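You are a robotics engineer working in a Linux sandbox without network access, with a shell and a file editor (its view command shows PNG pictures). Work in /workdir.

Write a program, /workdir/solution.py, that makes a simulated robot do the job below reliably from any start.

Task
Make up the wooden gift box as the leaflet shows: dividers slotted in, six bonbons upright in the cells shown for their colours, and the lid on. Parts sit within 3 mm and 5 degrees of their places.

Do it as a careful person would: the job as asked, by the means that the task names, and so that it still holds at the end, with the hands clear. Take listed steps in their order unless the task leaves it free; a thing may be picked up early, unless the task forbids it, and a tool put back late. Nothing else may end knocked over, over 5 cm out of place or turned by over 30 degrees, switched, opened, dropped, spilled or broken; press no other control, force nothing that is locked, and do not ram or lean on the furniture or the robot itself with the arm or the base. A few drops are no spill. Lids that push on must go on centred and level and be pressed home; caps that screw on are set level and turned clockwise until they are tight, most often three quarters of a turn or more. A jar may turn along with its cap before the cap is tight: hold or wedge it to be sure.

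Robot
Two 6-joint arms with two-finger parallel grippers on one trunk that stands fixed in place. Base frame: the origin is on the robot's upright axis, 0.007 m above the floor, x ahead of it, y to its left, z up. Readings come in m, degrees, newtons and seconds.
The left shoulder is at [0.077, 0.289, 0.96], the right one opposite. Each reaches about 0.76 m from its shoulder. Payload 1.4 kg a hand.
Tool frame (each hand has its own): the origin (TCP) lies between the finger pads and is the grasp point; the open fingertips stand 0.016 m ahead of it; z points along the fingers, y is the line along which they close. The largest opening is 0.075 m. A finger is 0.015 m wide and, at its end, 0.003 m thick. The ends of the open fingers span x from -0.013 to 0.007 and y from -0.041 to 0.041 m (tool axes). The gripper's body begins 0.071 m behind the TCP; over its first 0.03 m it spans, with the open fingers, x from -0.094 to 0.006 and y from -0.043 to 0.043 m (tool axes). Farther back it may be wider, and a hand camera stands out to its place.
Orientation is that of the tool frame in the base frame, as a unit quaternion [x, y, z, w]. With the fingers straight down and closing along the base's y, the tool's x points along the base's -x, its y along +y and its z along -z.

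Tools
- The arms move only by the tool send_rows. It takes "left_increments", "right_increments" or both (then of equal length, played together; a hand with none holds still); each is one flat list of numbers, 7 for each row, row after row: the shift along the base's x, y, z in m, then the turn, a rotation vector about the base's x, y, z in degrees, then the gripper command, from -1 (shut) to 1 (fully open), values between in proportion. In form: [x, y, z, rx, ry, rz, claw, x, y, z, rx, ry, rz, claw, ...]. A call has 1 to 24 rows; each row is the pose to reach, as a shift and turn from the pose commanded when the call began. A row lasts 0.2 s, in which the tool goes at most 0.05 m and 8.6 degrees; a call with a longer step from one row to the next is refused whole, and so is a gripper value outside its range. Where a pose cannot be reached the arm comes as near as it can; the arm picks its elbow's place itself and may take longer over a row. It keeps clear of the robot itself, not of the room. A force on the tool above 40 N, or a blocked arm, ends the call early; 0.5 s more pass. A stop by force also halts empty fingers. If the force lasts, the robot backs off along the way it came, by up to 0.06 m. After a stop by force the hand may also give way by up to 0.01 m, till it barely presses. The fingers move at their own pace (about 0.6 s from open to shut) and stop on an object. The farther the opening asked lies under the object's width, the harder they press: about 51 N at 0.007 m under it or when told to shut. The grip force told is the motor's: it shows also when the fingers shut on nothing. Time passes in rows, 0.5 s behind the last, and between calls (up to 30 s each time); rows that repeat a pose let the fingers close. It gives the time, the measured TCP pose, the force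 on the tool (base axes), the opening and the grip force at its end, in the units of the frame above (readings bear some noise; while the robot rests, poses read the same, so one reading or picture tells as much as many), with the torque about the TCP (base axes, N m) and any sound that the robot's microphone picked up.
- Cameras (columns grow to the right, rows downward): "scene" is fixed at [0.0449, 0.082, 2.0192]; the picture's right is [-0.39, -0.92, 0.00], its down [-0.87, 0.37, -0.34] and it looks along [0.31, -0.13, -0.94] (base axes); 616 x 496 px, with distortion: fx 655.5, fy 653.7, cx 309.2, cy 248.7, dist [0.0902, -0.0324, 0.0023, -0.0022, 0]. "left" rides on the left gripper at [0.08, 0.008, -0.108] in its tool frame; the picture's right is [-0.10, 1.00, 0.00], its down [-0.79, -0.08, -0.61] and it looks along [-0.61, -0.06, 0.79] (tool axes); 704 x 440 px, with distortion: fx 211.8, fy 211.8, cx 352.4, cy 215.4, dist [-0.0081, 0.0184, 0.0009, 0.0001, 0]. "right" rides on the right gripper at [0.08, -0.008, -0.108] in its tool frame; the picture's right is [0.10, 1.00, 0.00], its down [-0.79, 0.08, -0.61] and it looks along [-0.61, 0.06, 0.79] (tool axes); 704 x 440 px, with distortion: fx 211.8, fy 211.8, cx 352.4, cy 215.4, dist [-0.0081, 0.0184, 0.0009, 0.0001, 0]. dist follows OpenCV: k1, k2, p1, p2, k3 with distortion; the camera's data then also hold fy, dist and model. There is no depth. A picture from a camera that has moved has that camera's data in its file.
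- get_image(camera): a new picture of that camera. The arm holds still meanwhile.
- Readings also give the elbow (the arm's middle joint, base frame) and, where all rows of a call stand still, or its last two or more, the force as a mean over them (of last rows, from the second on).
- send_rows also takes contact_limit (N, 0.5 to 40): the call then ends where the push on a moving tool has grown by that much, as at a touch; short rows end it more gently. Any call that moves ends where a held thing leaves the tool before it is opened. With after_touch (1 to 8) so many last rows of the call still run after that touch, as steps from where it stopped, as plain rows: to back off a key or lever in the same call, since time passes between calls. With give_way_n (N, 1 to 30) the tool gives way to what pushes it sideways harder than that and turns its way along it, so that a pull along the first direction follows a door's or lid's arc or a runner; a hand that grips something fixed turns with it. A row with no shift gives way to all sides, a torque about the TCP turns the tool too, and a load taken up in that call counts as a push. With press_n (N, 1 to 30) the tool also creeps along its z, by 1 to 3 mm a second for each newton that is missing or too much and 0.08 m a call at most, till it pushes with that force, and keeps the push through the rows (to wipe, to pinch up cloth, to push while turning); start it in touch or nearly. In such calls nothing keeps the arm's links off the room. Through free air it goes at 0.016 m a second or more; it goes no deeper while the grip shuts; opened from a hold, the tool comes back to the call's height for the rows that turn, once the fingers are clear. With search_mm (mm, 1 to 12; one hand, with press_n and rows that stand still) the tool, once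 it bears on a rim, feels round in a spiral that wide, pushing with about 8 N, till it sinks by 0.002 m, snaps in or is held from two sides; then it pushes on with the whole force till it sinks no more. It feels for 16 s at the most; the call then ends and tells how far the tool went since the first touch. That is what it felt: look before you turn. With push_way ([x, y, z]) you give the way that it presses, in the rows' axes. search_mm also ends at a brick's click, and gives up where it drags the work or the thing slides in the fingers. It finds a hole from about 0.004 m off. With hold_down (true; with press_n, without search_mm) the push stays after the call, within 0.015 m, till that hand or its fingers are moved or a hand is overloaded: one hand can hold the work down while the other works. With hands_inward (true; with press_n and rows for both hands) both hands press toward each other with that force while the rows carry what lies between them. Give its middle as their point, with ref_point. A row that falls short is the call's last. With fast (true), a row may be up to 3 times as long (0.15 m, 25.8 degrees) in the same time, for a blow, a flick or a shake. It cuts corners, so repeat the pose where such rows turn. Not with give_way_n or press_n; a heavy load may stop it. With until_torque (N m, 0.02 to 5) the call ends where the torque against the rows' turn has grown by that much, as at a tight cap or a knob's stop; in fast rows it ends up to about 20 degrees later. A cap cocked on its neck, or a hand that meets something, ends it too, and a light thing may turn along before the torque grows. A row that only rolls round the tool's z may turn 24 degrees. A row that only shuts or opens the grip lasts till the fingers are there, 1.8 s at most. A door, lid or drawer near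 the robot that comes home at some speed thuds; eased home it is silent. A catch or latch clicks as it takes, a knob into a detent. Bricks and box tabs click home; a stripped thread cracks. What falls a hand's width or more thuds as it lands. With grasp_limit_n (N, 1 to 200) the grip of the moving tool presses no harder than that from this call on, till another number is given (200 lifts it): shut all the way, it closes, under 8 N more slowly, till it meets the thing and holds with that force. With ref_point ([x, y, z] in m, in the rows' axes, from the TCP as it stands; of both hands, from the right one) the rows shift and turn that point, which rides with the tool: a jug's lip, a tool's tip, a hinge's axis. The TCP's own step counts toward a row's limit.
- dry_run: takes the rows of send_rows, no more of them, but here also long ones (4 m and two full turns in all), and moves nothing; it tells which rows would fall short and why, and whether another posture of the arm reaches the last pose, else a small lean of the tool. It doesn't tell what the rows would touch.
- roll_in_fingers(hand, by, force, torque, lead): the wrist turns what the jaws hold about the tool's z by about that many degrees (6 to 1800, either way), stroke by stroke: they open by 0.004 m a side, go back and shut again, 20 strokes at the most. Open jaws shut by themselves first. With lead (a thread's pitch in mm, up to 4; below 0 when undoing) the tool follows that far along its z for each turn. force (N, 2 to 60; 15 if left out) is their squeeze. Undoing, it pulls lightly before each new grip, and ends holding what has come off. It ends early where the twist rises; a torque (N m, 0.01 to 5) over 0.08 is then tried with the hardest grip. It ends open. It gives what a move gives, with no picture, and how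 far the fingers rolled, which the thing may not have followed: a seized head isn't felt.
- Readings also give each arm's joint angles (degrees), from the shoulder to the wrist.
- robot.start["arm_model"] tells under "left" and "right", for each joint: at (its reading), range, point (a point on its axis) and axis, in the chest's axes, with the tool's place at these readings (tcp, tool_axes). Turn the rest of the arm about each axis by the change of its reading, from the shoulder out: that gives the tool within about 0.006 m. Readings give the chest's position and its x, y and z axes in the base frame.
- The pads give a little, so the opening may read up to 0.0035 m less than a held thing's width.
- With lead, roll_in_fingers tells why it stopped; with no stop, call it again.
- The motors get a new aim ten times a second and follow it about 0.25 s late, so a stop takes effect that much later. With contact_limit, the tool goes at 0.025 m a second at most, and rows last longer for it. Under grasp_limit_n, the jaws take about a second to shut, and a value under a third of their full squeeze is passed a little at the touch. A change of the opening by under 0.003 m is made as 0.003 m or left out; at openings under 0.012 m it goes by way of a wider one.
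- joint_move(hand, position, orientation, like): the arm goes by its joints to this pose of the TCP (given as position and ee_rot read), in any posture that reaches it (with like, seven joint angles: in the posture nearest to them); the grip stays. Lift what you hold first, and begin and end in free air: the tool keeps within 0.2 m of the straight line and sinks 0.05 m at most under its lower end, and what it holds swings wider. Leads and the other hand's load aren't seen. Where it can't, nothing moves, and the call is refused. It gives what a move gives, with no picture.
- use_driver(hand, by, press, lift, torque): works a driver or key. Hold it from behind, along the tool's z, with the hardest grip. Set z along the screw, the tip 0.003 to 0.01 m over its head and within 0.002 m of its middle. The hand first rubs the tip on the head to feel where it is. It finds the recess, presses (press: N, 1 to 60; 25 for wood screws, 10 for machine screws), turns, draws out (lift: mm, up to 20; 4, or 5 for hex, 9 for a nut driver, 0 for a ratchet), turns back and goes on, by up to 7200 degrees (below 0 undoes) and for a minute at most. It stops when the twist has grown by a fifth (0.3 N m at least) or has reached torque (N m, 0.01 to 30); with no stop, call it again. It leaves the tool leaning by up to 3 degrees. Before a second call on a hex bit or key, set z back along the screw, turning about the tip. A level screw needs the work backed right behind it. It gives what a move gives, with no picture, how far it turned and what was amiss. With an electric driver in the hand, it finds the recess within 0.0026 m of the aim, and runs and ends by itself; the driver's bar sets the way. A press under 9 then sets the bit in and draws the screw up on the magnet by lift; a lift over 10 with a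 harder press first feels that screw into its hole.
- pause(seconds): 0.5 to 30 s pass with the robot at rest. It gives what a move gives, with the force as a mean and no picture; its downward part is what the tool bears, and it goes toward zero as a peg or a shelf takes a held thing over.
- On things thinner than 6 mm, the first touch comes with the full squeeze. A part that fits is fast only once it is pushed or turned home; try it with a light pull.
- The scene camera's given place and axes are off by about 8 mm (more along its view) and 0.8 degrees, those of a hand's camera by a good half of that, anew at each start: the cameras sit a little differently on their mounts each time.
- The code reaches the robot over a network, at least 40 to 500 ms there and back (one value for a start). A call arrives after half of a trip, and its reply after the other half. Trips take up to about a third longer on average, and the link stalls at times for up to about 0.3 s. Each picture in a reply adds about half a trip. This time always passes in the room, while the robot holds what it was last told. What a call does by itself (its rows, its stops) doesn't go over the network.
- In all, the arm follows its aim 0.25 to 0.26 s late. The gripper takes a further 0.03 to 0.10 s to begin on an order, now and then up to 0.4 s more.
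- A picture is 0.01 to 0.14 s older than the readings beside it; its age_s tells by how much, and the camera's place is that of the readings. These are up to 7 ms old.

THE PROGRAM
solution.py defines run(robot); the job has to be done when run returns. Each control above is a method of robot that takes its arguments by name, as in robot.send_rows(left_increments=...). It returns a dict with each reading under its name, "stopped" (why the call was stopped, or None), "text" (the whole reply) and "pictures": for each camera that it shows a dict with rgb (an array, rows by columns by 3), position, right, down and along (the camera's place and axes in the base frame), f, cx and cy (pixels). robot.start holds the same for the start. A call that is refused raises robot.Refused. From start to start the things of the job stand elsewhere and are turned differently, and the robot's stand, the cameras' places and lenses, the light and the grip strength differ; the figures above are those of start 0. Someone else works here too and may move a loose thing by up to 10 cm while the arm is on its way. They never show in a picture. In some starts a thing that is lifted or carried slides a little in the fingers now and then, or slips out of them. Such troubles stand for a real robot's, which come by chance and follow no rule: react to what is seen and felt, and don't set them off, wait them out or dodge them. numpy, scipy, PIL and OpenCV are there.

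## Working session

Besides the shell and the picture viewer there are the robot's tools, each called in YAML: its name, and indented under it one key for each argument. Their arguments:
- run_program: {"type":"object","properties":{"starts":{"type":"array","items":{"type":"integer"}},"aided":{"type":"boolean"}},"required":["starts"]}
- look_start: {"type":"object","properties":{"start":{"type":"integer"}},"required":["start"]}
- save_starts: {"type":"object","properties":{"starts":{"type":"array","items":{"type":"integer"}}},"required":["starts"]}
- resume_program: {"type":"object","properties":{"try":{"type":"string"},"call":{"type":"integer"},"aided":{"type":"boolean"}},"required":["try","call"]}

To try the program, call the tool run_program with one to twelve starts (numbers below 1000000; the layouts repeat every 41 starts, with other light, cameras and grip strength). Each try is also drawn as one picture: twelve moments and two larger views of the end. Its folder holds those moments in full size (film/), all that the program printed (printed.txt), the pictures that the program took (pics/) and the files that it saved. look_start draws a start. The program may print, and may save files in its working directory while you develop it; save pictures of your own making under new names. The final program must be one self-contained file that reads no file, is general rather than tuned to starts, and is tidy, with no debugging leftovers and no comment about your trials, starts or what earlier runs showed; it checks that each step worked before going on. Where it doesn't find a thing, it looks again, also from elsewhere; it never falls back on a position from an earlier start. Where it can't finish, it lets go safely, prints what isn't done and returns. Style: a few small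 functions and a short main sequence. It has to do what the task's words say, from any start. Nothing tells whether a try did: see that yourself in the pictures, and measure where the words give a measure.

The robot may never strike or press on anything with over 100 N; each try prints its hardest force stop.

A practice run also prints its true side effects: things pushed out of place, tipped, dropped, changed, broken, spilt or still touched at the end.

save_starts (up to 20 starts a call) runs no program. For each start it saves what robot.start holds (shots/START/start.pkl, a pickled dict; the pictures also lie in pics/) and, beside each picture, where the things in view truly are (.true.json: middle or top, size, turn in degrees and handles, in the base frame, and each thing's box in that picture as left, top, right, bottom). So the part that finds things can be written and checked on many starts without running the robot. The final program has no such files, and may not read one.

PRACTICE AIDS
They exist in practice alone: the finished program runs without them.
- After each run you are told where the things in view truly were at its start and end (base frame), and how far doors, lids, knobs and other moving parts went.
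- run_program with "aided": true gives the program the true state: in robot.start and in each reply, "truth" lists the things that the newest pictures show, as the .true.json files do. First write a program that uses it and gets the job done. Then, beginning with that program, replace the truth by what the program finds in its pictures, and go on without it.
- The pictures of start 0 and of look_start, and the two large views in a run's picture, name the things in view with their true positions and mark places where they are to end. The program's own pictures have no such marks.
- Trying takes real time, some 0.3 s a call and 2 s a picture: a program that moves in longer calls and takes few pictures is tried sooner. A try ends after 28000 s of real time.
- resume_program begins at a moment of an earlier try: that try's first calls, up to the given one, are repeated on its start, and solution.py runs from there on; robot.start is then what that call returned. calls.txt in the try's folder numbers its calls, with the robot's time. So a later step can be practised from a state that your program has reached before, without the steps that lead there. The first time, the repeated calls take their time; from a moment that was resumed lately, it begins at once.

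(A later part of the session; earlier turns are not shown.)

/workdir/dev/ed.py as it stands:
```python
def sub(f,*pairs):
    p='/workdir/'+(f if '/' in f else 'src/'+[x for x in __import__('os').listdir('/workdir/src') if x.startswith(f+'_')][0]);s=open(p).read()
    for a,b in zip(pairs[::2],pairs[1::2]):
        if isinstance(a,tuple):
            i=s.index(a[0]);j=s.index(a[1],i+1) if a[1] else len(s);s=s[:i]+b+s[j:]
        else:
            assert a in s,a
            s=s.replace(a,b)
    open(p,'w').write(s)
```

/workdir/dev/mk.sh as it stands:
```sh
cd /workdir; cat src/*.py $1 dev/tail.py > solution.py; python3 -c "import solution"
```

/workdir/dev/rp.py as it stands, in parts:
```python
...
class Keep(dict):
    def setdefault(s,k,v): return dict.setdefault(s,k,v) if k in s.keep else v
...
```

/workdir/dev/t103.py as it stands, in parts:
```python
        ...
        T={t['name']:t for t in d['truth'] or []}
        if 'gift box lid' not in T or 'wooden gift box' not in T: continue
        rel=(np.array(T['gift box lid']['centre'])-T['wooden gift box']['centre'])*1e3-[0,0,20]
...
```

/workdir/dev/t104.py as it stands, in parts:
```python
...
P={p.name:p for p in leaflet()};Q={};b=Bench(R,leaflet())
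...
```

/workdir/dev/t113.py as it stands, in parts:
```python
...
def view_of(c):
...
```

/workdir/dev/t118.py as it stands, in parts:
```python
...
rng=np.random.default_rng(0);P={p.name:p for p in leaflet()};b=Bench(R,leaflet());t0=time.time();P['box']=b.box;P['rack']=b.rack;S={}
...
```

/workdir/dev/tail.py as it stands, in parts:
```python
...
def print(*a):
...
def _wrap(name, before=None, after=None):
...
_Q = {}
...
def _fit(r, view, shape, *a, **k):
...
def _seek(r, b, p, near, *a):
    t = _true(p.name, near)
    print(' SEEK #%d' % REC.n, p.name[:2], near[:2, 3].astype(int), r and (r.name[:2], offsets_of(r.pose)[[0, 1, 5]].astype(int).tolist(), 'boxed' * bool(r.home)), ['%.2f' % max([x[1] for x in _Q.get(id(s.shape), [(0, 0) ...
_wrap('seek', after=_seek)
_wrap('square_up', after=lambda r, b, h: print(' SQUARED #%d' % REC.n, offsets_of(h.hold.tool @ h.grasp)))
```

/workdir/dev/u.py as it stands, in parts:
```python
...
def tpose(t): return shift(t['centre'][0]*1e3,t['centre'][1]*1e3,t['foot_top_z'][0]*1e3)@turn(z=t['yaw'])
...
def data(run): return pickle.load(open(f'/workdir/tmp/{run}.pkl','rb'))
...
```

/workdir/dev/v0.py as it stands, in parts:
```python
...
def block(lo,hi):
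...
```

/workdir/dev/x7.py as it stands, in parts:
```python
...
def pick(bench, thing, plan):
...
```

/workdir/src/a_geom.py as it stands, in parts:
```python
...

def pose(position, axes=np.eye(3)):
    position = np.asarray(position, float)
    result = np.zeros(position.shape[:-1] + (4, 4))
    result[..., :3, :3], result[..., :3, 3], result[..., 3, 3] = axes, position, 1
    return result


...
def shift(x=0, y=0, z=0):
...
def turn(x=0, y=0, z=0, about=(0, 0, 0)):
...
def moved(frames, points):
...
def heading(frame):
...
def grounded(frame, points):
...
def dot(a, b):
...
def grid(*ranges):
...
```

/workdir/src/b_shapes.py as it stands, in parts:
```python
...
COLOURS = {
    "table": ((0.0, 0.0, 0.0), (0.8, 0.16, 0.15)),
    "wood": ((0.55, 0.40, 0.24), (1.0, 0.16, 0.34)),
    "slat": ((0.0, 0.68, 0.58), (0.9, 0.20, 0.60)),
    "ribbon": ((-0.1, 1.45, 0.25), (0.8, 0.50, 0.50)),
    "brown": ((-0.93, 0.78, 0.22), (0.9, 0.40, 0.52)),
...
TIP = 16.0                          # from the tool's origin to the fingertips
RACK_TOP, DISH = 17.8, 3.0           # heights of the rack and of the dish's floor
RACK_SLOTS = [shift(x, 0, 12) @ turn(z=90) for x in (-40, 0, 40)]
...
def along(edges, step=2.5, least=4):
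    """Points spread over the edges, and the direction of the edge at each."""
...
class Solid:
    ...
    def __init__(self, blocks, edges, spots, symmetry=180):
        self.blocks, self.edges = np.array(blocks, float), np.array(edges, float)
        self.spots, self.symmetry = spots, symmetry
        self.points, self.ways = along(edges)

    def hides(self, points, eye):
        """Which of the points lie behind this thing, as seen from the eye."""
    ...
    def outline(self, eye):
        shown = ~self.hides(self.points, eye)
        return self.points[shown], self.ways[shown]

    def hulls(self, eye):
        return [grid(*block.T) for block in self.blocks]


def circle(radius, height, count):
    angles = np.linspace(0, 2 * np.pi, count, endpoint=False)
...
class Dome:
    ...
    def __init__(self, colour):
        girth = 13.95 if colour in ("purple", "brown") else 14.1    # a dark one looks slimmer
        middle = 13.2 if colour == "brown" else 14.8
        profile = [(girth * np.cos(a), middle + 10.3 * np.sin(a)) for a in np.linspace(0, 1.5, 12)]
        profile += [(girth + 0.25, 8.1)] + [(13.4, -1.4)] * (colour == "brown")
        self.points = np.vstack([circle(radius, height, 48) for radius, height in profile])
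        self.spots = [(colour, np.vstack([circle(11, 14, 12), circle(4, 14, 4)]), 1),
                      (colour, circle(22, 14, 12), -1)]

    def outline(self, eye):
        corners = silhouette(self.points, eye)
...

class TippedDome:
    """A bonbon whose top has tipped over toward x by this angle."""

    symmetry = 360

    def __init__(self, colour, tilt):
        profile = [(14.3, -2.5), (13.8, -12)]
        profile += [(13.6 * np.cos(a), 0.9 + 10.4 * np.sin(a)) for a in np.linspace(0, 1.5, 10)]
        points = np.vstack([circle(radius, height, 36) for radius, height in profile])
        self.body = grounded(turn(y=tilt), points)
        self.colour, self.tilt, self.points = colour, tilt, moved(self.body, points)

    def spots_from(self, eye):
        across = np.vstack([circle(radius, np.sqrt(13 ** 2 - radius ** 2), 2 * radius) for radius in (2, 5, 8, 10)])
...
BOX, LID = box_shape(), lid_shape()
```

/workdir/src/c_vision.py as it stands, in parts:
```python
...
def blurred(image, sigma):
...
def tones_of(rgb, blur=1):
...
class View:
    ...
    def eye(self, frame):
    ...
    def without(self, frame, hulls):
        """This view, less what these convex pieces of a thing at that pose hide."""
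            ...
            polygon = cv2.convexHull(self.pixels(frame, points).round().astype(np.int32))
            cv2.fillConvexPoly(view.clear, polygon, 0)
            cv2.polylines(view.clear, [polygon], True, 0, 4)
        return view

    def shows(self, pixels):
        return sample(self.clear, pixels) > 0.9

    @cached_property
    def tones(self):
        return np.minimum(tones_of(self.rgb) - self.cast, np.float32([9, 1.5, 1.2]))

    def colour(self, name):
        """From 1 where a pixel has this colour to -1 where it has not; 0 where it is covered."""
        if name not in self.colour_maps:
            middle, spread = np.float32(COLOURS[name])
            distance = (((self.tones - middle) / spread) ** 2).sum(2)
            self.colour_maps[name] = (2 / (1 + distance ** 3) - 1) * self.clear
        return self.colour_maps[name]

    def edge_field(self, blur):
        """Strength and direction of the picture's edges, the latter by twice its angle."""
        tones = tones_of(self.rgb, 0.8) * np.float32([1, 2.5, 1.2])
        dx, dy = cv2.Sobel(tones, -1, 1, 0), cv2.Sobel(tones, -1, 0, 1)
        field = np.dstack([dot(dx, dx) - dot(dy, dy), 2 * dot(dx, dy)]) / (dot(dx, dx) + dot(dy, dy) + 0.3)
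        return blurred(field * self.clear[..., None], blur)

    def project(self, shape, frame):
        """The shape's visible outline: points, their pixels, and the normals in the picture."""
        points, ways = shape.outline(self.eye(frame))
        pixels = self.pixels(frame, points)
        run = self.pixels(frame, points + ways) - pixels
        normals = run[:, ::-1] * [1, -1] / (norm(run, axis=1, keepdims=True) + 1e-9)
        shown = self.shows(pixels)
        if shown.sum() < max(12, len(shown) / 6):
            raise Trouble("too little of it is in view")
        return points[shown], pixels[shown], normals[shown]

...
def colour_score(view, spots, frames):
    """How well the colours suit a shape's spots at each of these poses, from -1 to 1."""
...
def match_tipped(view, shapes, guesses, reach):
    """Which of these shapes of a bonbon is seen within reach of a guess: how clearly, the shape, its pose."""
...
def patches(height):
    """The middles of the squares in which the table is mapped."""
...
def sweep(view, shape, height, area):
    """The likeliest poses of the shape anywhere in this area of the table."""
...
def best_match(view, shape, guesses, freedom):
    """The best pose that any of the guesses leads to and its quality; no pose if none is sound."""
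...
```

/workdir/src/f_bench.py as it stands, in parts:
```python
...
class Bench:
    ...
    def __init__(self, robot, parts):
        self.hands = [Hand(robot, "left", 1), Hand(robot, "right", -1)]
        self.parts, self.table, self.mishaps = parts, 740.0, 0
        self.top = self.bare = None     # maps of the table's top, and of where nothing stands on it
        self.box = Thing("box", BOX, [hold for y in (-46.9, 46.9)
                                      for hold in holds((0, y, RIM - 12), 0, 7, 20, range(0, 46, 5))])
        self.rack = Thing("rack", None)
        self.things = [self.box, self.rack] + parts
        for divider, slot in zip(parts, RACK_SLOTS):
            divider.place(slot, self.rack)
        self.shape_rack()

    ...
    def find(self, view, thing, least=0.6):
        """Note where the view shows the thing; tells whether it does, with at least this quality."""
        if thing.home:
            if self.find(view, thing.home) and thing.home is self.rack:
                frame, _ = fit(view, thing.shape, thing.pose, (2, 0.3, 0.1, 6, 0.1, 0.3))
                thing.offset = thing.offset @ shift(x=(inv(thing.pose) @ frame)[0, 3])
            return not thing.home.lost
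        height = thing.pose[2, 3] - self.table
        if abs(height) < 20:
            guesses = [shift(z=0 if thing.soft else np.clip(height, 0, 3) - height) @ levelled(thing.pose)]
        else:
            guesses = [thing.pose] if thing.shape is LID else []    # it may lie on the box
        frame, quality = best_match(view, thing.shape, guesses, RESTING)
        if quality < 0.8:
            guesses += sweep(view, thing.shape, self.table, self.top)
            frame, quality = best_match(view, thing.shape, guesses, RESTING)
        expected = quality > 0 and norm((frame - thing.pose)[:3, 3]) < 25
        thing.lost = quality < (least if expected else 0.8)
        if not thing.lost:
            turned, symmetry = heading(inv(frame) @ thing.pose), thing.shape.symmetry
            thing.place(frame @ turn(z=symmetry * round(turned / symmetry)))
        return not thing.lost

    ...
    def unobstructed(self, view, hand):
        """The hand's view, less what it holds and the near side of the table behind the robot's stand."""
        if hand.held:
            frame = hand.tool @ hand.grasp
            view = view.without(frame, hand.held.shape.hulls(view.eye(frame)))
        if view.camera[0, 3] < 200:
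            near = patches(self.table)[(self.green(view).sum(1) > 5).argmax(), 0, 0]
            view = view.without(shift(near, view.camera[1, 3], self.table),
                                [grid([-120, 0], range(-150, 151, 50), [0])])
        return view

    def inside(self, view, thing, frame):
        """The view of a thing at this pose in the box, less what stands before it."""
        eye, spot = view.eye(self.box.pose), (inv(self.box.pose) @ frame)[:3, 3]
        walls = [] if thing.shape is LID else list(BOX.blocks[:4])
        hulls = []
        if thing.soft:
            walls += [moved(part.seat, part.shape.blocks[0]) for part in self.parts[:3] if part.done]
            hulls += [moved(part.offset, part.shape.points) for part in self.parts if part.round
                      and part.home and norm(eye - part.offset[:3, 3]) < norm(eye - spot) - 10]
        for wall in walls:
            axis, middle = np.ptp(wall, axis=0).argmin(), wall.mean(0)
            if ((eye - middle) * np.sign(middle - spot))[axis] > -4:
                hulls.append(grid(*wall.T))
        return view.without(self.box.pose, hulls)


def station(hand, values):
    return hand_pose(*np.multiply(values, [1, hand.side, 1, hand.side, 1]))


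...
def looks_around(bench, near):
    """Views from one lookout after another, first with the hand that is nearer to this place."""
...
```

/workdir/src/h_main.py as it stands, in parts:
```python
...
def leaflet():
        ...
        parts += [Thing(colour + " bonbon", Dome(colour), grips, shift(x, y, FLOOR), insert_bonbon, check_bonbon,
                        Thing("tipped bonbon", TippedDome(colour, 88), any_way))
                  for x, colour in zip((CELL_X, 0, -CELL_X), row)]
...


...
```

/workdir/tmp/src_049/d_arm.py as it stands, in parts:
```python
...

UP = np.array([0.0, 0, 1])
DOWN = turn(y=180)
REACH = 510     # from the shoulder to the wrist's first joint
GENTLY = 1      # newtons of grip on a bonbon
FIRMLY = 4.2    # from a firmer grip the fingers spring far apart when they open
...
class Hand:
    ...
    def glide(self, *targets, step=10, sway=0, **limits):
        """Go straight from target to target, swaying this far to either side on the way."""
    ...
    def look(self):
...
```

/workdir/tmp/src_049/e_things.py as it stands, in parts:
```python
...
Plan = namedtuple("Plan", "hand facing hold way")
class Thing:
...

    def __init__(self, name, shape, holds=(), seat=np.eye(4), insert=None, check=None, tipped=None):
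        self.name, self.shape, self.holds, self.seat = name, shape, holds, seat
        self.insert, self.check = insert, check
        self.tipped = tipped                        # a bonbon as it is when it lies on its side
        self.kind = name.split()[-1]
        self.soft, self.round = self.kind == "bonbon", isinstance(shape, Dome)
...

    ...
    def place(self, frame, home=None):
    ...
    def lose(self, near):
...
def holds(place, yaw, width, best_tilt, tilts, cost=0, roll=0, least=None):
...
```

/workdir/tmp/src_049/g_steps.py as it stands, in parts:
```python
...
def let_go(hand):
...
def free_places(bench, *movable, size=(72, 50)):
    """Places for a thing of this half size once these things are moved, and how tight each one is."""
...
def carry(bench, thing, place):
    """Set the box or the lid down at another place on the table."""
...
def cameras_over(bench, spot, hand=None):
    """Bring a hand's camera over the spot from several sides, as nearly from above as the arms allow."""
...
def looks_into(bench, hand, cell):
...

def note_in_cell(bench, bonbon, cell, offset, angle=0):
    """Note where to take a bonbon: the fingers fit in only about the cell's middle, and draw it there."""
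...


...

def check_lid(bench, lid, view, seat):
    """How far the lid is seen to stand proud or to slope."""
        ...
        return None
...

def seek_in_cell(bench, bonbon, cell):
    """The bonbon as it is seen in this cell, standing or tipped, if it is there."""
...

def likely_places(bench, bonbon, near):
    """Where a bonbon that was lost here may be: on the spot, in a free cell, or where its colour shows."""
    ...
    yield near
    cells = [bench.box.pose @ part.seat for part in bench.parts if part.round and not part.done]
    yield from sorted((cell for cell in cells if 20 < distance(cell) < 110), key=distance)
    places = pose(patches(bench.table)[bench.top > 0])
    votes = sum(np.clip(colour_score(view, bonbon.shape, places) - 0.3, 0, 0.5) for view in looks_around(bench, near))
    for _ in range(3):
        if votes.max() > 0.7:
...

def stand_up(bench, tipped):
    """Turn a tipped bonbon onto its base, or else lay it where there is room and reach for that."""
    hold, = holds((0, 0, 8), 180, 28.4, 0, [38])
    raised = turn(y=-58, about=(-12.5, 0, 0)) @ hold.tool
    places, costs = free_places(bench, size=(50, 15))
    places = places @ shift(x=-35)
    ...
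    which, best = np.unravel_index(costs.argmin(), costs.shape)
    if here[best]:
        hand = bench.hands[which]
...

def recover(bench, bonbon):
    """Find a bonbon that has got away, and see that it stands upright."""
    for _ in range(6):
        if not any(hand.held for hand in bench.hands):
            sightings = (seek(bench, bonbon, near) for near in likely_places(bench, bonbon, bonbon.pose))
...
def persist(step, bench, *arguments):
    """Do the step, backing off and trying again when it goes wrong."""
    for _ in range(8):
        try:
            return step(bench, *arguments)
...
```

```bash
cd /workdir/dev; cat > /tmp/e.py <<'EOF'
from ed import sub
sub('b','''        self.colour, self.tilt, self.points = colour, tilt, moved(self.body, points)
''','''        self.colour, self.tilt, self.points = colour, tilt, moved(self.body, points)
        self.spots = self.spots_from(UP)
''','''RACK_TOP, DISH = 17.8, 3.0           #''' if 0 else 'class TippedDome:','class TippedDome:')
sub('d','''UP = np.array([0.0, 0, 1])
''','')
sub('a','''def pose(position''','''UP = np.array([0.0, 0, 1])


def pose(position''')
sub('c',('    def edge_field(self, blur):','    def project('),'''    @cached_property
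    def edges(self):
        """Strength and direction of the picture's edges, the latter by twice its angle."""
        tones = tones_of(self.rgb, 0.8) * np.float32([1, 2.5, 1.2])
        dx, dy = cv2.Sobel(tones, -1, 1, 0), cv2.Sobel(tones, -1, 0, 1)
        return np.dstack([dot(dx, dx) - dot(dy, dy), 2 * dot(dx, dy)]) / (dot(dx, dx) + dot(dy, dy) + 0.3)

    def edge_field(self, blur):
        return blurred(self.edges * self.clear[..., None], blur)

''')
sub('e','''tipped=None):
        self.name, self.shape, self.holds, self.seat = name, shape, holds, seat
        self.insert, self.check = insert, check
        self.tipped = tipped                        # a bonbon as it is when it lies on its side
''','''tipped=None):
        self.name, self.shape, self.holds, self.seat = name, shape, holds, seat
        self.insert, self.check = insert, check
        self.tipped = tipped                        # a bonbon as it is when it has tipped over
''')
sub('b','''                      (colour, circle(22, 14, 12), -1)]
''','''                      (colour, circle(22, 14, 12), -1)]
        self.ways_to_lie = [TippedDome(colour, tilt) for tilt in (0, 88, 111, 146, 180)]
''')
sub('h','TippedDome(colour, 88)','None')
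sub('f','''        height = thing.pose[2, 3] - self.table
''','''        if isinstance(thing.shape, TippedDome):
            clearness, _, frame = match_tipped(view, [thing.shape], [thing.pose], 12)
            thing.lost = clearness < 0.45
            thing.offset = thing.offset if thing.lost else frame
            return not thing.lost
        height = thing.pose[2, 3] - self.table
''')
sub('g',('def note_in_cell','def check_lid'),'''def note_in_cell(bench, bonbon, cell, view, frame):
    """How far from its cell's middle a bonbon is. The fingers fit in only about there, and draw it there."""
    cell = bench.box.pose @ cell
    frame = inv(cell) @ frame
    ray = view.eye(cell) - frame[:3, 3] - 15 * UP
    offset = (frame[:3, 3] - ray * frame[2, 3] / ray[2])[:2]
    spot = np.where(np.arange(2) == abs(offset).argmax(), offset, np.clip(offset, -0.7, 0.7))
    bonbon.place(cell @ shift(*spot) @ turn(z=90 * round(heading(frame) / 90)), bench.box)
    return norm(offset)


def check_bonbon(bench, bonbon, view, seat):
    """How far from the middle of its cell a bonbon is seen to stand."""
    view = bench.inside(view, bonbon, bench.box.pose @ seat)
    guesses = bench.box.pose @ seat @ pose(grid([0, -4, 4], [0, -4, 4], [0]))
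    frame, quality = best_match(view, bonbon.shape, guesses, (3, 3, 3, 0.01, 0.01, 0.01))
    if quality < 0.7 or norm((frame - guesses[0])[:2, 3]) > 15:     # a tipped one matches poorly
        return None
    return note_in_cell(bench, bonbon, seat, view, frame)


''',('def seek_in_cell','def likely_places'),'''def recognise(bench, bonbon, view, places):
    """The bonbon, standing or tipped, if the view shows it at about one of these places."""
    guesses = [place @ turn(z=angle) for place in places for angle in range(0, 360, 12)]
    clearness, shape, frame = match_tipped(view, bonbon.shape.ways_to_lie, guesses, 7)
    if clearness < 0.62:
        return None
    found, bonbon.tipped.shape = bonbon.tipped if shape.tilt else bonbon, shape
    found.place(frame)
    return found


def seek_in_cell(bench, bonbon, cell):
    for view in looks_into(bench, None, bench.box.pose @ cell):
        view = bench.inside(aside_from(view, bench.bonbons), bonbon, bench.box.pose @ cell)
        found = recognise(bench, bonbon, view, [bench.box.pose @ cell])
        if found:
            note_in_cell(bench, found, cell, view, found.pose)
            return found
    return None


def seek(bench, bonbon, near):
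    """The bonbon as it is seen from above at about this place, standing or tipped, if it is there."""
    near = shift(*near[:2, 3], bench.table + DISH / 2)
    bonbon.lose(near)
    for other in bench.bonbons:
        if abs((inv(bench.box.pose @ other.seat) @ near)[:2, 3]).max() < 23:
            return seek_in_cell(bench, bonbon, other.seat)
    around = bench.top & (norm(patches(near[2, 3]) - near[:3, 3], axis=-1) < 60)
    for hand in cameras_over(bench, near):
        view = aside_from(hand.look(), [bench.box, bench.rack, *bench.bonbons])
        places = [place for shape in bonbon.shape.ways_to_lie for place in sweep(view, shape, near[2, 3], around)[:1]]
        found = recognise(bench, bonbon, view, places or [near])
        if found:
            return found
    return None


''','''[bench.box.pose @ part.seat for part in bench.parts if part.round and not part.done]''','''[bench.box.pose @ other.seat for other in bench.bonbons if not other.done]''',
'''    votes = sum(np.clip(colour_score(view, bonbon.shape, places) - 0.3, 0, 0.5) for view in looks_around(bench, near))
''','''    votes = sum(np.clip(colour_score(view, bonbon.shape.spots, places) - 0.3, 0, 0.5)
                for view in looks_around(bench, near))
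''',('def stand_up','    places, costs = free_places(bench, size'),'''def stand_up(bench, tipped):
    """Lay a tipped bonbon where there is room and reach, and turn it back toward its base."""
    hold, = holds((0, 0, 8), 180, 28.4, 0, [38])
    raised = grounded(turn(y=-58, about=(0, 0, 14)), tipped.shape.points) @ hold.tool
''',('    if here[best]:','def recover'),'''    if not here[best]:
        carry(bench, tipped, places[best])
    hand = bench.hands[which]
    pick(bench, tipped, Plan(hand, np.eye(4), hold, np.eye(4)))
    hand.glide(shift(z=12) @ tipped.pose @ raised, shift(z=-1) @ tipped.pose @ raised, step=6)
    let_go(hand)


''','''    for _ in range(6):
        if not any(hand.held''','''    for _ in range(8):
        if not any(hand.held''')
sub('f','''        self.parts, self.table, self.mishaps = parts, 740.0, 0
''','''        self.parts, self.table, self.mishaps = parts, 740.0, 0
        self.bonbons = [part for part in parts if part.round]
''','''            hulls += [moved(part.offset, part.shape.points) for part in self.parts if part.round
                      and part.home and''','''            hulls += [moved(part.offset, part.shape.points) for part in self.bonbons
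                      if part.home is self.box and''','''def station(hand, values):''','''def aside_from(view, things):
    """The view, less those of these things whose place is known."""
    for thing in things:
        if not thing.lost:
            view = view.without(thing.pose, thing.shape.hulls)
    return view


def station(hand, values):''','hand.held.shape.hulls(view.eye(frame))','hand.held.shape.hulls')
sub('b','''        return self.points[shown], self.ways[shown]

    def hulls(self, eye):
        return [grid(*block.T) for block in self.blocks]
''','''        return self.points[shown], self.ways[shown]
''','''        self.points, self.ways = along(edges)
''','''        self.points, self.ways = along(edges)
        self.hulls = [grid(*block.T) for block in self.blocks]
''','''

    def hulls(self, eye):
        return [np.vstack([self.points, circle(13.6, 0, 24)])]
''','\n','''        self.spots = [(colour, np.vstack([circle(11''','''        self.hulls = [np.vstack([self.points, circle(13.6, 0, 24)])]
        self.spots = [(colour, np.vstack([circle(11''','''

    def hulls(self, eye):
        return [self.points]
''','\n','''        self.spots = self.spots_from(UP)
''','''        self.hulls, self.spots = [self.points], self.spots_from(UP)
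''')
sub('f','''            frame = hand.tool @ hand.grasp
            view = view.without(frame, hand.held.shape.hulls)''','''            view = view.without(hand.tool @ hand.grasp, hand.held.shape.hulls)''')
sub('g','def recognise(bench, bonbon,','def recognise(bonbon,','recognise(bench, bonbon,','recognise(bonbon,')
sub('dev/tail.py',"['%.2f' % max([x[1] for x in _Q.get(id(s.shape), [(0, 0)])]) for s in (p, p.tipped)]","_Q.get('mt')","_wrap('seek', after=_seek)","_wrap('seek', after=_seek); _wrap('match_tipped', after=lambda r, v, *a: (_fit((r[2], r[0]), v, r[1]), _Q.update(mt='%.2f t%d' % (r[0], r[1].tilt))))")
EOF
PYTHONPATH=. python3 /tmp/e.py; grep -n "hulls(" ../src/*.py *.py | head; cd ..; sh dev/mk.sh dev/x7.py; cat dev/u.py | head -40
```

```text
../src/b_shapes.py:194:def gripper_hulls(opening):
../src/d_arm.py:187:        return View(picture, tool @ self.mount, self.cast).without(tool, gripper_hulls(self.opening))
e1.py:69:        view = view.without(frame, hand.held.shape.hulls(view.eye(frame)))
e2.py:9:            view = view.without(frame, hand.held.shape.hulls(view.eye(frame)))
t103.py:13:        v=vw(d);F=d['tool']@d['grasp'];b.table=d['table'];v=v.without(F,LID.hulls(0))
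t104.py:16:        if d['held'] in P: v=v.without(F,P[d['held']].shape.hulls(v.eye(F)))
t105.py:13:            if d['held']: v=v.without(F,P[d['held']].shape.hulls(v.eye(F)))
t118.py:4:def vw(d): return View({**d['pic'],'rgb':cv2.imread(d['file'])[...,::-1].copy()},d['cam'],d['cast']).without(d['tool'],gripper_hulls(d['opening']))
t118.py:14:            if d['held']: v=v.without(F,P[d['held']].shape.hulls(v.eye(F)))
t15.py:8:    v=View(L[i][1]['pictures'][c],M);v.cover(np.eye(4),gripper_hulls(o))
import sys,glob,pickle,json,os,time
exec(''.join(open(f).read() for f in sorted(glob.glob('/workdir/src/*.py'))))
np.set_printoptions(precision=1,suppress=True,linewidth=200)
def tpose(t): return shift(t['centre'][0]*1e3,t['centre'][1]*1e3,t['foot_top_z'][0]*1e3)@turn(z=t['yaw'])
def draw(v,items,k=2,crop=None,text=''):
    im=cv2.resize(v.picture['rgb'],None,fx=k,fy=k,interpolation=cv2.INTER_CUBIC);al=[]
    for shape,T,col in items:
        if T is None: continue
        try: uv=v.project(shape,T)[1]
        except Trouble: uv=v.pixels(T,shape.outline(v.eye(T))[0])
        al.append(uv)
        for u in uv: cv2.circle(im,tuple(int(round(a)) for a in (u+.5)*k-.5),int(k>=2),col,-1)
    if crop:
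        c=((al[0].min(0)+al[0].max(0))/2*k).astype(int) if al else np.array([352,150])*k;w,h=crop
        x0=int(np.clip(c[0]-w//2,0,im.shape[1]-w));y0=int(np.clip(c[1]-h//2,0,im.shape[0]-h));im=im[y0:y0+h,x0:x0+w]
    im=np.ascontiguousarray(im);cv2.putText(im,str(text),(3,16),0,.55,(255,255,0),2)
    return im
def sheet(ims,n,name='/workdir/tmp/a.png'):
    ims=list(ims)
    while len(ims)%n: ims.append(ims[0]*0)
    cv2.imwrite(name,np.vstack([np.hstack(ims[r:r+n]) for r in range(0,len(ims),n)])[:,:,::-1])
def data(run): return pickle.load(open(f'/workdir/tmp/{run}.pkl','rb'))
def vw(d): return View({**d['pic'],'rgb':cv2.imread(d['file'])[...,::-1].copy()},d['cam'],d['cast']).without(d['tool'],gripper_hulls(d['opening']))
```

```bash
cd /workdir/dev; sed -i 's/\.hulls(v\.eye(F))/.hulls/; s/\.hulls(0)/.hulls/' t103.py t104.py t105.py t118.py; cat > t119.py <<'EOF'
from t113 import *
sc=[];conf={};t0=time.time();far=[]
for c in sorted(C,key=lambda c:(c[3],c[2],c[0],c[1]))[::2]:
    v,near,rad=view_of(c);p=P[c[2]]
    if c[3]<0 and any('bonbon' in t['name'] and norm(np.array(t['centre'][:2])*1e3-c[5][:2])<30 for t in data(c[0])[c[1]]['truth']): continue
    places=[near]
    if not c[4]:
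        n2=shift(*rng.uniform(-35,35,2))@near;around=np.uint8(norm(patches(near[2,3])-n2[:3,3],axis=-1)<60)
        for t in data(c[0])[c[1]]['truth']:
            if t['name'].endswith('bonbon') and t['name'].split()[0] in COLOURS and c[2] not in t['name']: v=v.without(tpose(t),p.shape.hulls)
            if t['name']=='wooden gift box': v=v.without(tpose(t),BOX.hulls)
        places=[place for shape in p.shape.ways_to_lie for place in sweep(v,shape,near[2,3],around)[:1]] or [n2]
    q,s,fr=match_tipped(v,p.shape.ways_to_lie,[pl@turn(z=a) for pl in places for a in range(0,360,12)],7)
    sc.append((c[3]<0,q))
    if c[3]>=0:
        conf.setdefault('%s%d%s'%('br'*(c[2]=='brown'),c[3]+(c[3]==110),'B'*c[4]),[]).append('usxhd'[(0,88,111,146,180).index(s.tilt)])
        if norm(fr[:2,3]-c[5][:2])>9: far.append((c[:4],round(norm(fr[:2,3]-c[5][:2])),round(float(q),2)))
print(' '.join(k+':'+''.join(v) for k,v in conf.items()),'empty',np.sort([q*100 for e,q in sc if e])[-3:].astype(int),'full',np.sort([q*100 for e,q in sc if not e])[:8].astype(int),(time.time()-t0)/len(sc));print(far)
EOF
timeout 560 python3 t119.py
```

```text
br0B:uuuuuuuuuuuuuuu 0B:uuuuu 0:uuuuu br34B:h 48B:u br88B:hss br88:shss 88:ssss 88B:ssshs 111B:xxxx 111:xxx 146B:dh br180B:dh br180:dd 180B:hh empty [46 50 51] full [49 75 81 82 82 83 85 85] 0.5937068663852315
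[(('043_start229', 350, 'purple', 88), 23, 0.49)]
```

run_program:
  starts: [257,258,259,260,261]
  aided: true

```text
start 257: the program ran to its end; ended at 2112 s after 926 calls; force stops 0; side effects: none; picture: runs/050_start257/film.png
truly, at the start (base frame, m): wooden gift box middle [0.669, -0.022, 0.754], turned 8.0 degrees; long divider middle [0.547, 0.15, 0.755], turned -28.0 degrees; short divider middle [0.528, 0.115, 0.755], turned -28.0 degrees; short divider middle [0.51, 0.079, 0.755], turned -28.0 degrees; brown bonbon middle [0.403, -0.236, 0.751], turned 96.0 degrees; purple bonbon middle [0.461, -0.23, 0.751], turned 96.0 degrees; green bonbon middle [0.467, -0.288, 0.751], turned 96.0 degrees; orange bonbon middle [0.519, -0.224, 0.751], turned 96.0 degrees; pink bonbon middle [0.525, -0.281, 0.751], turned 96.0 degrees; white bonbon middle [0.583, -0.275, 0.751], turned 96.0 degrees; gift box lid middle [0.493, -0.068, 0.748], turned -102.0 degrees; yellow bonbon middle [0.41, -0.294, 0.751], turned 96.0 degrees; bonbon dish middle [0.493, -0.256, 0.738], turned -84.0 degrees; slat rack middle [0.528, 0.115, 0.743], turned -118.0 degrees
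truly, at the end (base frame, m): wooden gift box middle [0.415, -0.014, 0.754], turned 88.0 degrees; long divider middle [0.415, -0.015, 0.748], turned -92.0 degrees; short divider middle [0.414, -0.037, 0.748], turned -5.0 degrees; short divider middle [0.415, 0.008, 0.748], turned -2.0 degrees; brown bonbon middle [0.393, -0.014, 0.752], turned -137.0 degrees; purple bonbon middle [0.436, -0.059, 0.752], turned -107.0 degrees; green bonbon middle [0.393, 0.032, 0.752], turned -96.0 degrees; orange bonbon middle [0.439, 0.03, 0.751], turned 109.0 degrees; pink bonbon middle [0.392, -0.058, 0.752], turned -21.0 degrees; white bonbon middle [0.437, -0.015, 0.752], turned -177.0 degrees; gift box lid middle [0.414, -0.014, 0.782], turned -92.0 degrees; yellow bonbon middle [0.41, -0.294, 0.751], turned 96.0 degrees; bonbon dish middle [0.493, -0.256, 0.738], turned -84.0 degrees; blue bonbon middle [0.576, -0.217, 0.751], turned 96.0 degrees; slat rack middle [0.528, 0.114, 0.743], turned -118.0 degrees
ipped bonbon is not where it was
Trying again: test drop
Trying again: test drop
END calls 926 pics 248 t 2112.4 cpu 132

start 258: the program ran to its end; ended at 1901 s after 795 calls; force stops 0; side effects: none; picture: runs/050_start258/film.png
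truly, at the start (base frame, m): wooden gift box middle [0.452, 0.02, 0.763], turned -96.0 degrees; long divider middle [0.315, 0.223, 0.764], turned -14.0 degrees; short divider middle [0.306, 0.184, 0.764], turned -14.0 degrees; short divider middle [0.296, 0.145, 0.764], turned -14.0 degrees; brown bonbon middle [0.359, -0.117, 0.76], turned 70.0 degrees; purple bonbon middle [0.414, -0.136, 0.76], turned 70.0 degrees; green bonbon middle [0.394, -0.191, 0.76], turned 70.0 degrees; orange bonbon middle [0.468, -0.155, 0.76], turned 70.0 degrees; pink bonbon middle [0.449, -0.21, 0.76], turned 70.0 degrees; white bonbon middle [0.504, -0.229, 0.76], turned 70.0 degrees; gift box lid middle [0.555, 0.221, 0.757], turned 91.0 degrees; slat rack middle [0.306, 0.184, 0.752], turned -104.0 degrees; yellow bonbon middle [0.34, -0.171, 0.76], turned 70.0 degrees; bonbon dish middle [0.431, -0.173, 0.747], turned -110.0 degrees; blue bonbon middle [0.523, -0.175, 0.76], turned 70.0 degrees
truly, at the end (base frame, m): wooden gift box middle [0.442, 0.03, 0.763], turned -95.0 degrees; gift box lid middle [0.443, 0.03, 0.791], turned 85.0 degrees; slat rack middle [0.306, 0.184, 0.752], turned -103.0 degrees; yellow bonbon middle [0.34, -0.171, 0.76], turned 71.0 degrees; bonbon dish middle [0.431, -0.173, 0.747], turned -109.0 degrees; blue bonbon middle [0.523, -0.175, 0.76], turned 71.0 degrees; price rail middle [0.647, 0.551, 0.769], turned -4.0 degrees; cross brace middle [0.651, 0.597, 0.775], turned -4.0 degrees; header sign middle [0.654, 0.643, 0.788], turned -4.0 degrees
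est drop
Trying again: test drop
Trying again: test drop
Trying again: test drop
END calls 795 pics 218 t 1900.9 cpu 112

start 259: the program ran to its end; ended at 1861 s after 729 calls; force stops 0; side effects: none; picture: runs/050_start259/film.png
truly, at the start (base frame, m): wooden gift box middle [0.578, -0.117, 0.768], turned -161.0 degrees; long divider middle [0.501, 0.171, 0.769], turned -1.0 degrees; short divider middle [0.5, 0.131, 0.769], turned -1.0 degrees; short divider middle [0.499, 0.091, 0.769], turned -1.0 degrees; brown bonbon middle [0.389, -0.265, 0.764], turned 91.0 degrees; purple bonbon middle [0.447, -0.264, 0.764], turned 91.0 degrees; green bonbon middle [0.448, -0.322, 0.764], turned 91.0 degrees; orange bonbon middle [0.505, -0.263, 0.764], turned 91.0 degrees; pink bonbon middle [0.506, -0.321, 0.764], turned 91.0 degrees; white bonbon middle [0.564, -0.32, 0.764], turned 91.0 degrees; gift box lid middle [0.638, 0.058, 0.762], turned -100.0 degrees; yellow bonbon middle [0.39, -0.323, 0.764], turned 91.0 degrees; bonbon dish middle [0.477, -0.292, 0.752], turned -89.0 degrees; blue bonbon middle [0.563, -0.262, 0.764], turned 91.0 degrees; slat rack middle [0.5, 0.131, 0.757], turned -91.0 degrees
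truly, at the end (base frame, m): wooden gift box middle [0.464, 0.005, 0.768], turned -110.0 degrees; long divider middle [0.464, 0.006, 0.762], turned -110.0 degrees; short divider middle [0.456, -0.015, 0.762], turned -20.0 degrees; short divider middle [0.472, 0.027, 0.762], turned -20.0 degrees; brown bonbon middle [0.442, 0.014, 0.765], turned 178.0 degrees; purple bonbon middle [0.447, -0.264, 0.764], turned 91.0 degrees; green bonbon middle [0.458, 0.055, 0.765], turned -33.0 degrees; orange bonbon middle [0.577, -0.076, 0.763], turned -127.0 degrees; pink bonbon middle [0.427, -0.031, 0.765], turned 103.0 degrees; white bonbon middle [0.564, -0.32, 0.764], turned 91.0 degrees; gift box lid middle [0.638, 0.058, 0.762], turned -100.0 degrees; yellow bonbon middle [0.39, -0.323, 0.764], turned 91.0 degrees; bonbon dish middle [0.477, -0.292, 0.752], turned -89.0 degrees; blue bonbon middle [0.563, -0.262, 0.764], turned 91.0 degrees; slat rack middle [0.5, 0.133, 0.757], turned -92.0 degrees
t wrong too often. Not in place: orange bonbon, white bonbon, purple bonbon, lid
END calls 729 pics 207 t 1861.1 cpu 121

start 260: the program ran to its end; ended at 114 s after 36 calls; force stops 0; side effects: none; picture: runs/050_start260/film.png
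truly, at the start (base frame, m): wooden gift box middle [0.461, 0.019, 0.76], turned -89.0 degrees; long divider middle [0.357, 0.255, 0.761], turned -34.0 degrees; short divider middle [0.335, 0.222, 0.761], turned -34.0 degrees; short divider middle [0.312, 0.189, 0.761], turned -34.0 degrees; brown bonbon middle [0.292, -0.132, 0.756], turned 81.0 degrees; purple bonbon middle [0.349, -0.141, 0.756], turned 81.0 degrees; green bonbon middle [0.34, -0.198, 0.756], turned 81.0 degrees; orange bonbon middle [0.406, -0.15, 0.756], turned 81.0 degrees; pink bonbon middle [0.397, -0.208, 0.756], turned 81.0 degrees; white bonbon middle [0.454, -0.217, 0.756], turned 81.0 degrees; gift box lid middle [0.525, 0.312, 0.754], turned 70.0 degrees; slat rack middle [0.335, 0.222, 0.749], turned -124.0 degrees; yellow bonbon middle [0.282, -0.189, 0.756], turned 81.0 degrees; bonbon dish middle [0.373, -0.174, 0.744], turned -99.0 degrees; blue bonbon middle [0.463, -0.16, 0.756], turned 81.0 degrees
truly, at the end (base frame, m): wooden gift box middle [0.461, 0.019, 0.76], turned -89.0 degrees; long divider middle [0.448, 0.04, 0.775], turned -81.0 degrees; short divider middle [0.334, 0.222, 0.761], turned -34.0 degrees; short divider middle [0.312, 0.188, 0.761], turned -33.0 degrees; brown bonbon middle [0.292, -0.132, 0.756], turned 81.0 degrees; purple bonbon middle [0.349, -0.141, 0.756], turned 81.0 degrees; green bonbon middle [0.34, -0.198, 0.756], turned 81.0 degrees; orange bonbon middle [0.406, -0.15, 0.756], turned 81.0 degrees; pink bonbon middle [0.397, -0.208, 0.756], turned 81.0 degrees; white bonbon middle [0.454, -0.217, 0.756], turned 81.0 degrees; gift box lid middle [0.525, 0.312, 0.754], turned 70.0 degrees; slat rack middle [0.334, 0.221, 0.749],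 turned -124.0 degrees; yellow bonbon middle [0.282, -0.189, 0.756], turned 81.0 degrees; bonbon dish middle [0.373, -0.174, 0.744], turned -99.0 degrees; blue bonbon middle [0.463, -0.16, 0.756], turned 81.0 degrees; price rail middle [0.655, 0.559, 0.766], turned -4.0 degrees
n bonbon, brown bonbon, pink bonbon, orange bonbon, white bonbon, purple bonbon, lid
END calls 36 pics 12 t 114.1 cpu 72

start 261: the program ran to its end; ended at 1027 s after 374 calls; force stops 0; side effects: none; picture: runs/050_start261/film.png
truly, at the start (base frame, m): wooden gift box middle [0.451, 0.044, 0.767], turned 47.0 degrees; long divider middle [0.292, 0.233, 0.768], turned 32.0 degrees; short divider middle [0.314, 0.199, 0.768], turned 32.0 degrees; short divider middle [0.335, 0.165, 0.768], turned 32.0 degrees; brown bonbon middle [0.317, -0.152, 0.763], turned 98.0 degrees; purple bonbon middle [0.375, -0.145, 0.763], turned 98.0 degrees; green bonbon middle [0.382, -0.202, 0.763], turned 98.0 degrees; orange bonbon middle [0.432, -0.137, 0.763], turned 98.0 degrees; pink bonbon middle [0.44, -0.195, 0.763], turned 98.0 degrees; white bonbon middle [0.497, -0.187, 0.763], turned 98.0 degrees; gift box lid middle [0.508, 0.297, 0.761], turned -78.0 degrees; slat rack middle [0.314, 0.199, 0.756], turned -58.0 degrees; yellow bonbon middle [0.325, -0.21, 0.763], turned 98.0 degrees; bonbon dish middle [0.407, -0.17, 0.751], turned -82.0 degrees; blue bonbon middle [0.49, -0.129, 0.763], turned 98.0 degrees
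truly, at the end (base frame, m): wooden gift box middle [0.439, 0.045, 0.767], turned 48.0 degrees; long divider middle [0.439, 0.045, 0.761], turned 48.0 degrees; short divider middle [0.424, 0.029, 0.761], turned -41.0 degrees; short divider middle [0.454, 0.062, 0.761], turned -42.0 degrees; brown bonbon middle [0.317, -0.152, 0.763], turned 98.0 degrees; purple bonbon middle [0.375, -0.145, 0.763], turned 98.0 degrees; green bonbon middle [0.34, -0.014, 0.759], turned 165.0 degrees; orange bonbon middle [0.432, -0.137, 0.763], turned 98.0 degrees; pink bonbon middle [0.44, -0.195, 0.763], turned 98.0 degrees; white bonbon middle [0.497, -0.187, 0.763], turned 98.0 degrees; gift box lid middle [0.508, 0.297, 0.761], turned -78.0 degrees; yellow bonbon middle [0.325, -0.21, 0.763], turned 98.0 degrees; slat rack middle [0.314, 0.199, 0.756], turned -57.0 degrees; bonbon dish middle [0.407, -0.17, 0.751], turned -82.0 degrees; price rail middle [0.582, 0.626, 0.773], turned 6.0 degrees; blue bonbon middle [0.49, -0.129, 0.763], turned 98.0 degrees
onbon, brown bonbon, pink bonbon, orange bonbon, white bonbon, purple bonbon, lid
END calls 374 pics 100 t 1026.9 cpu 91
```

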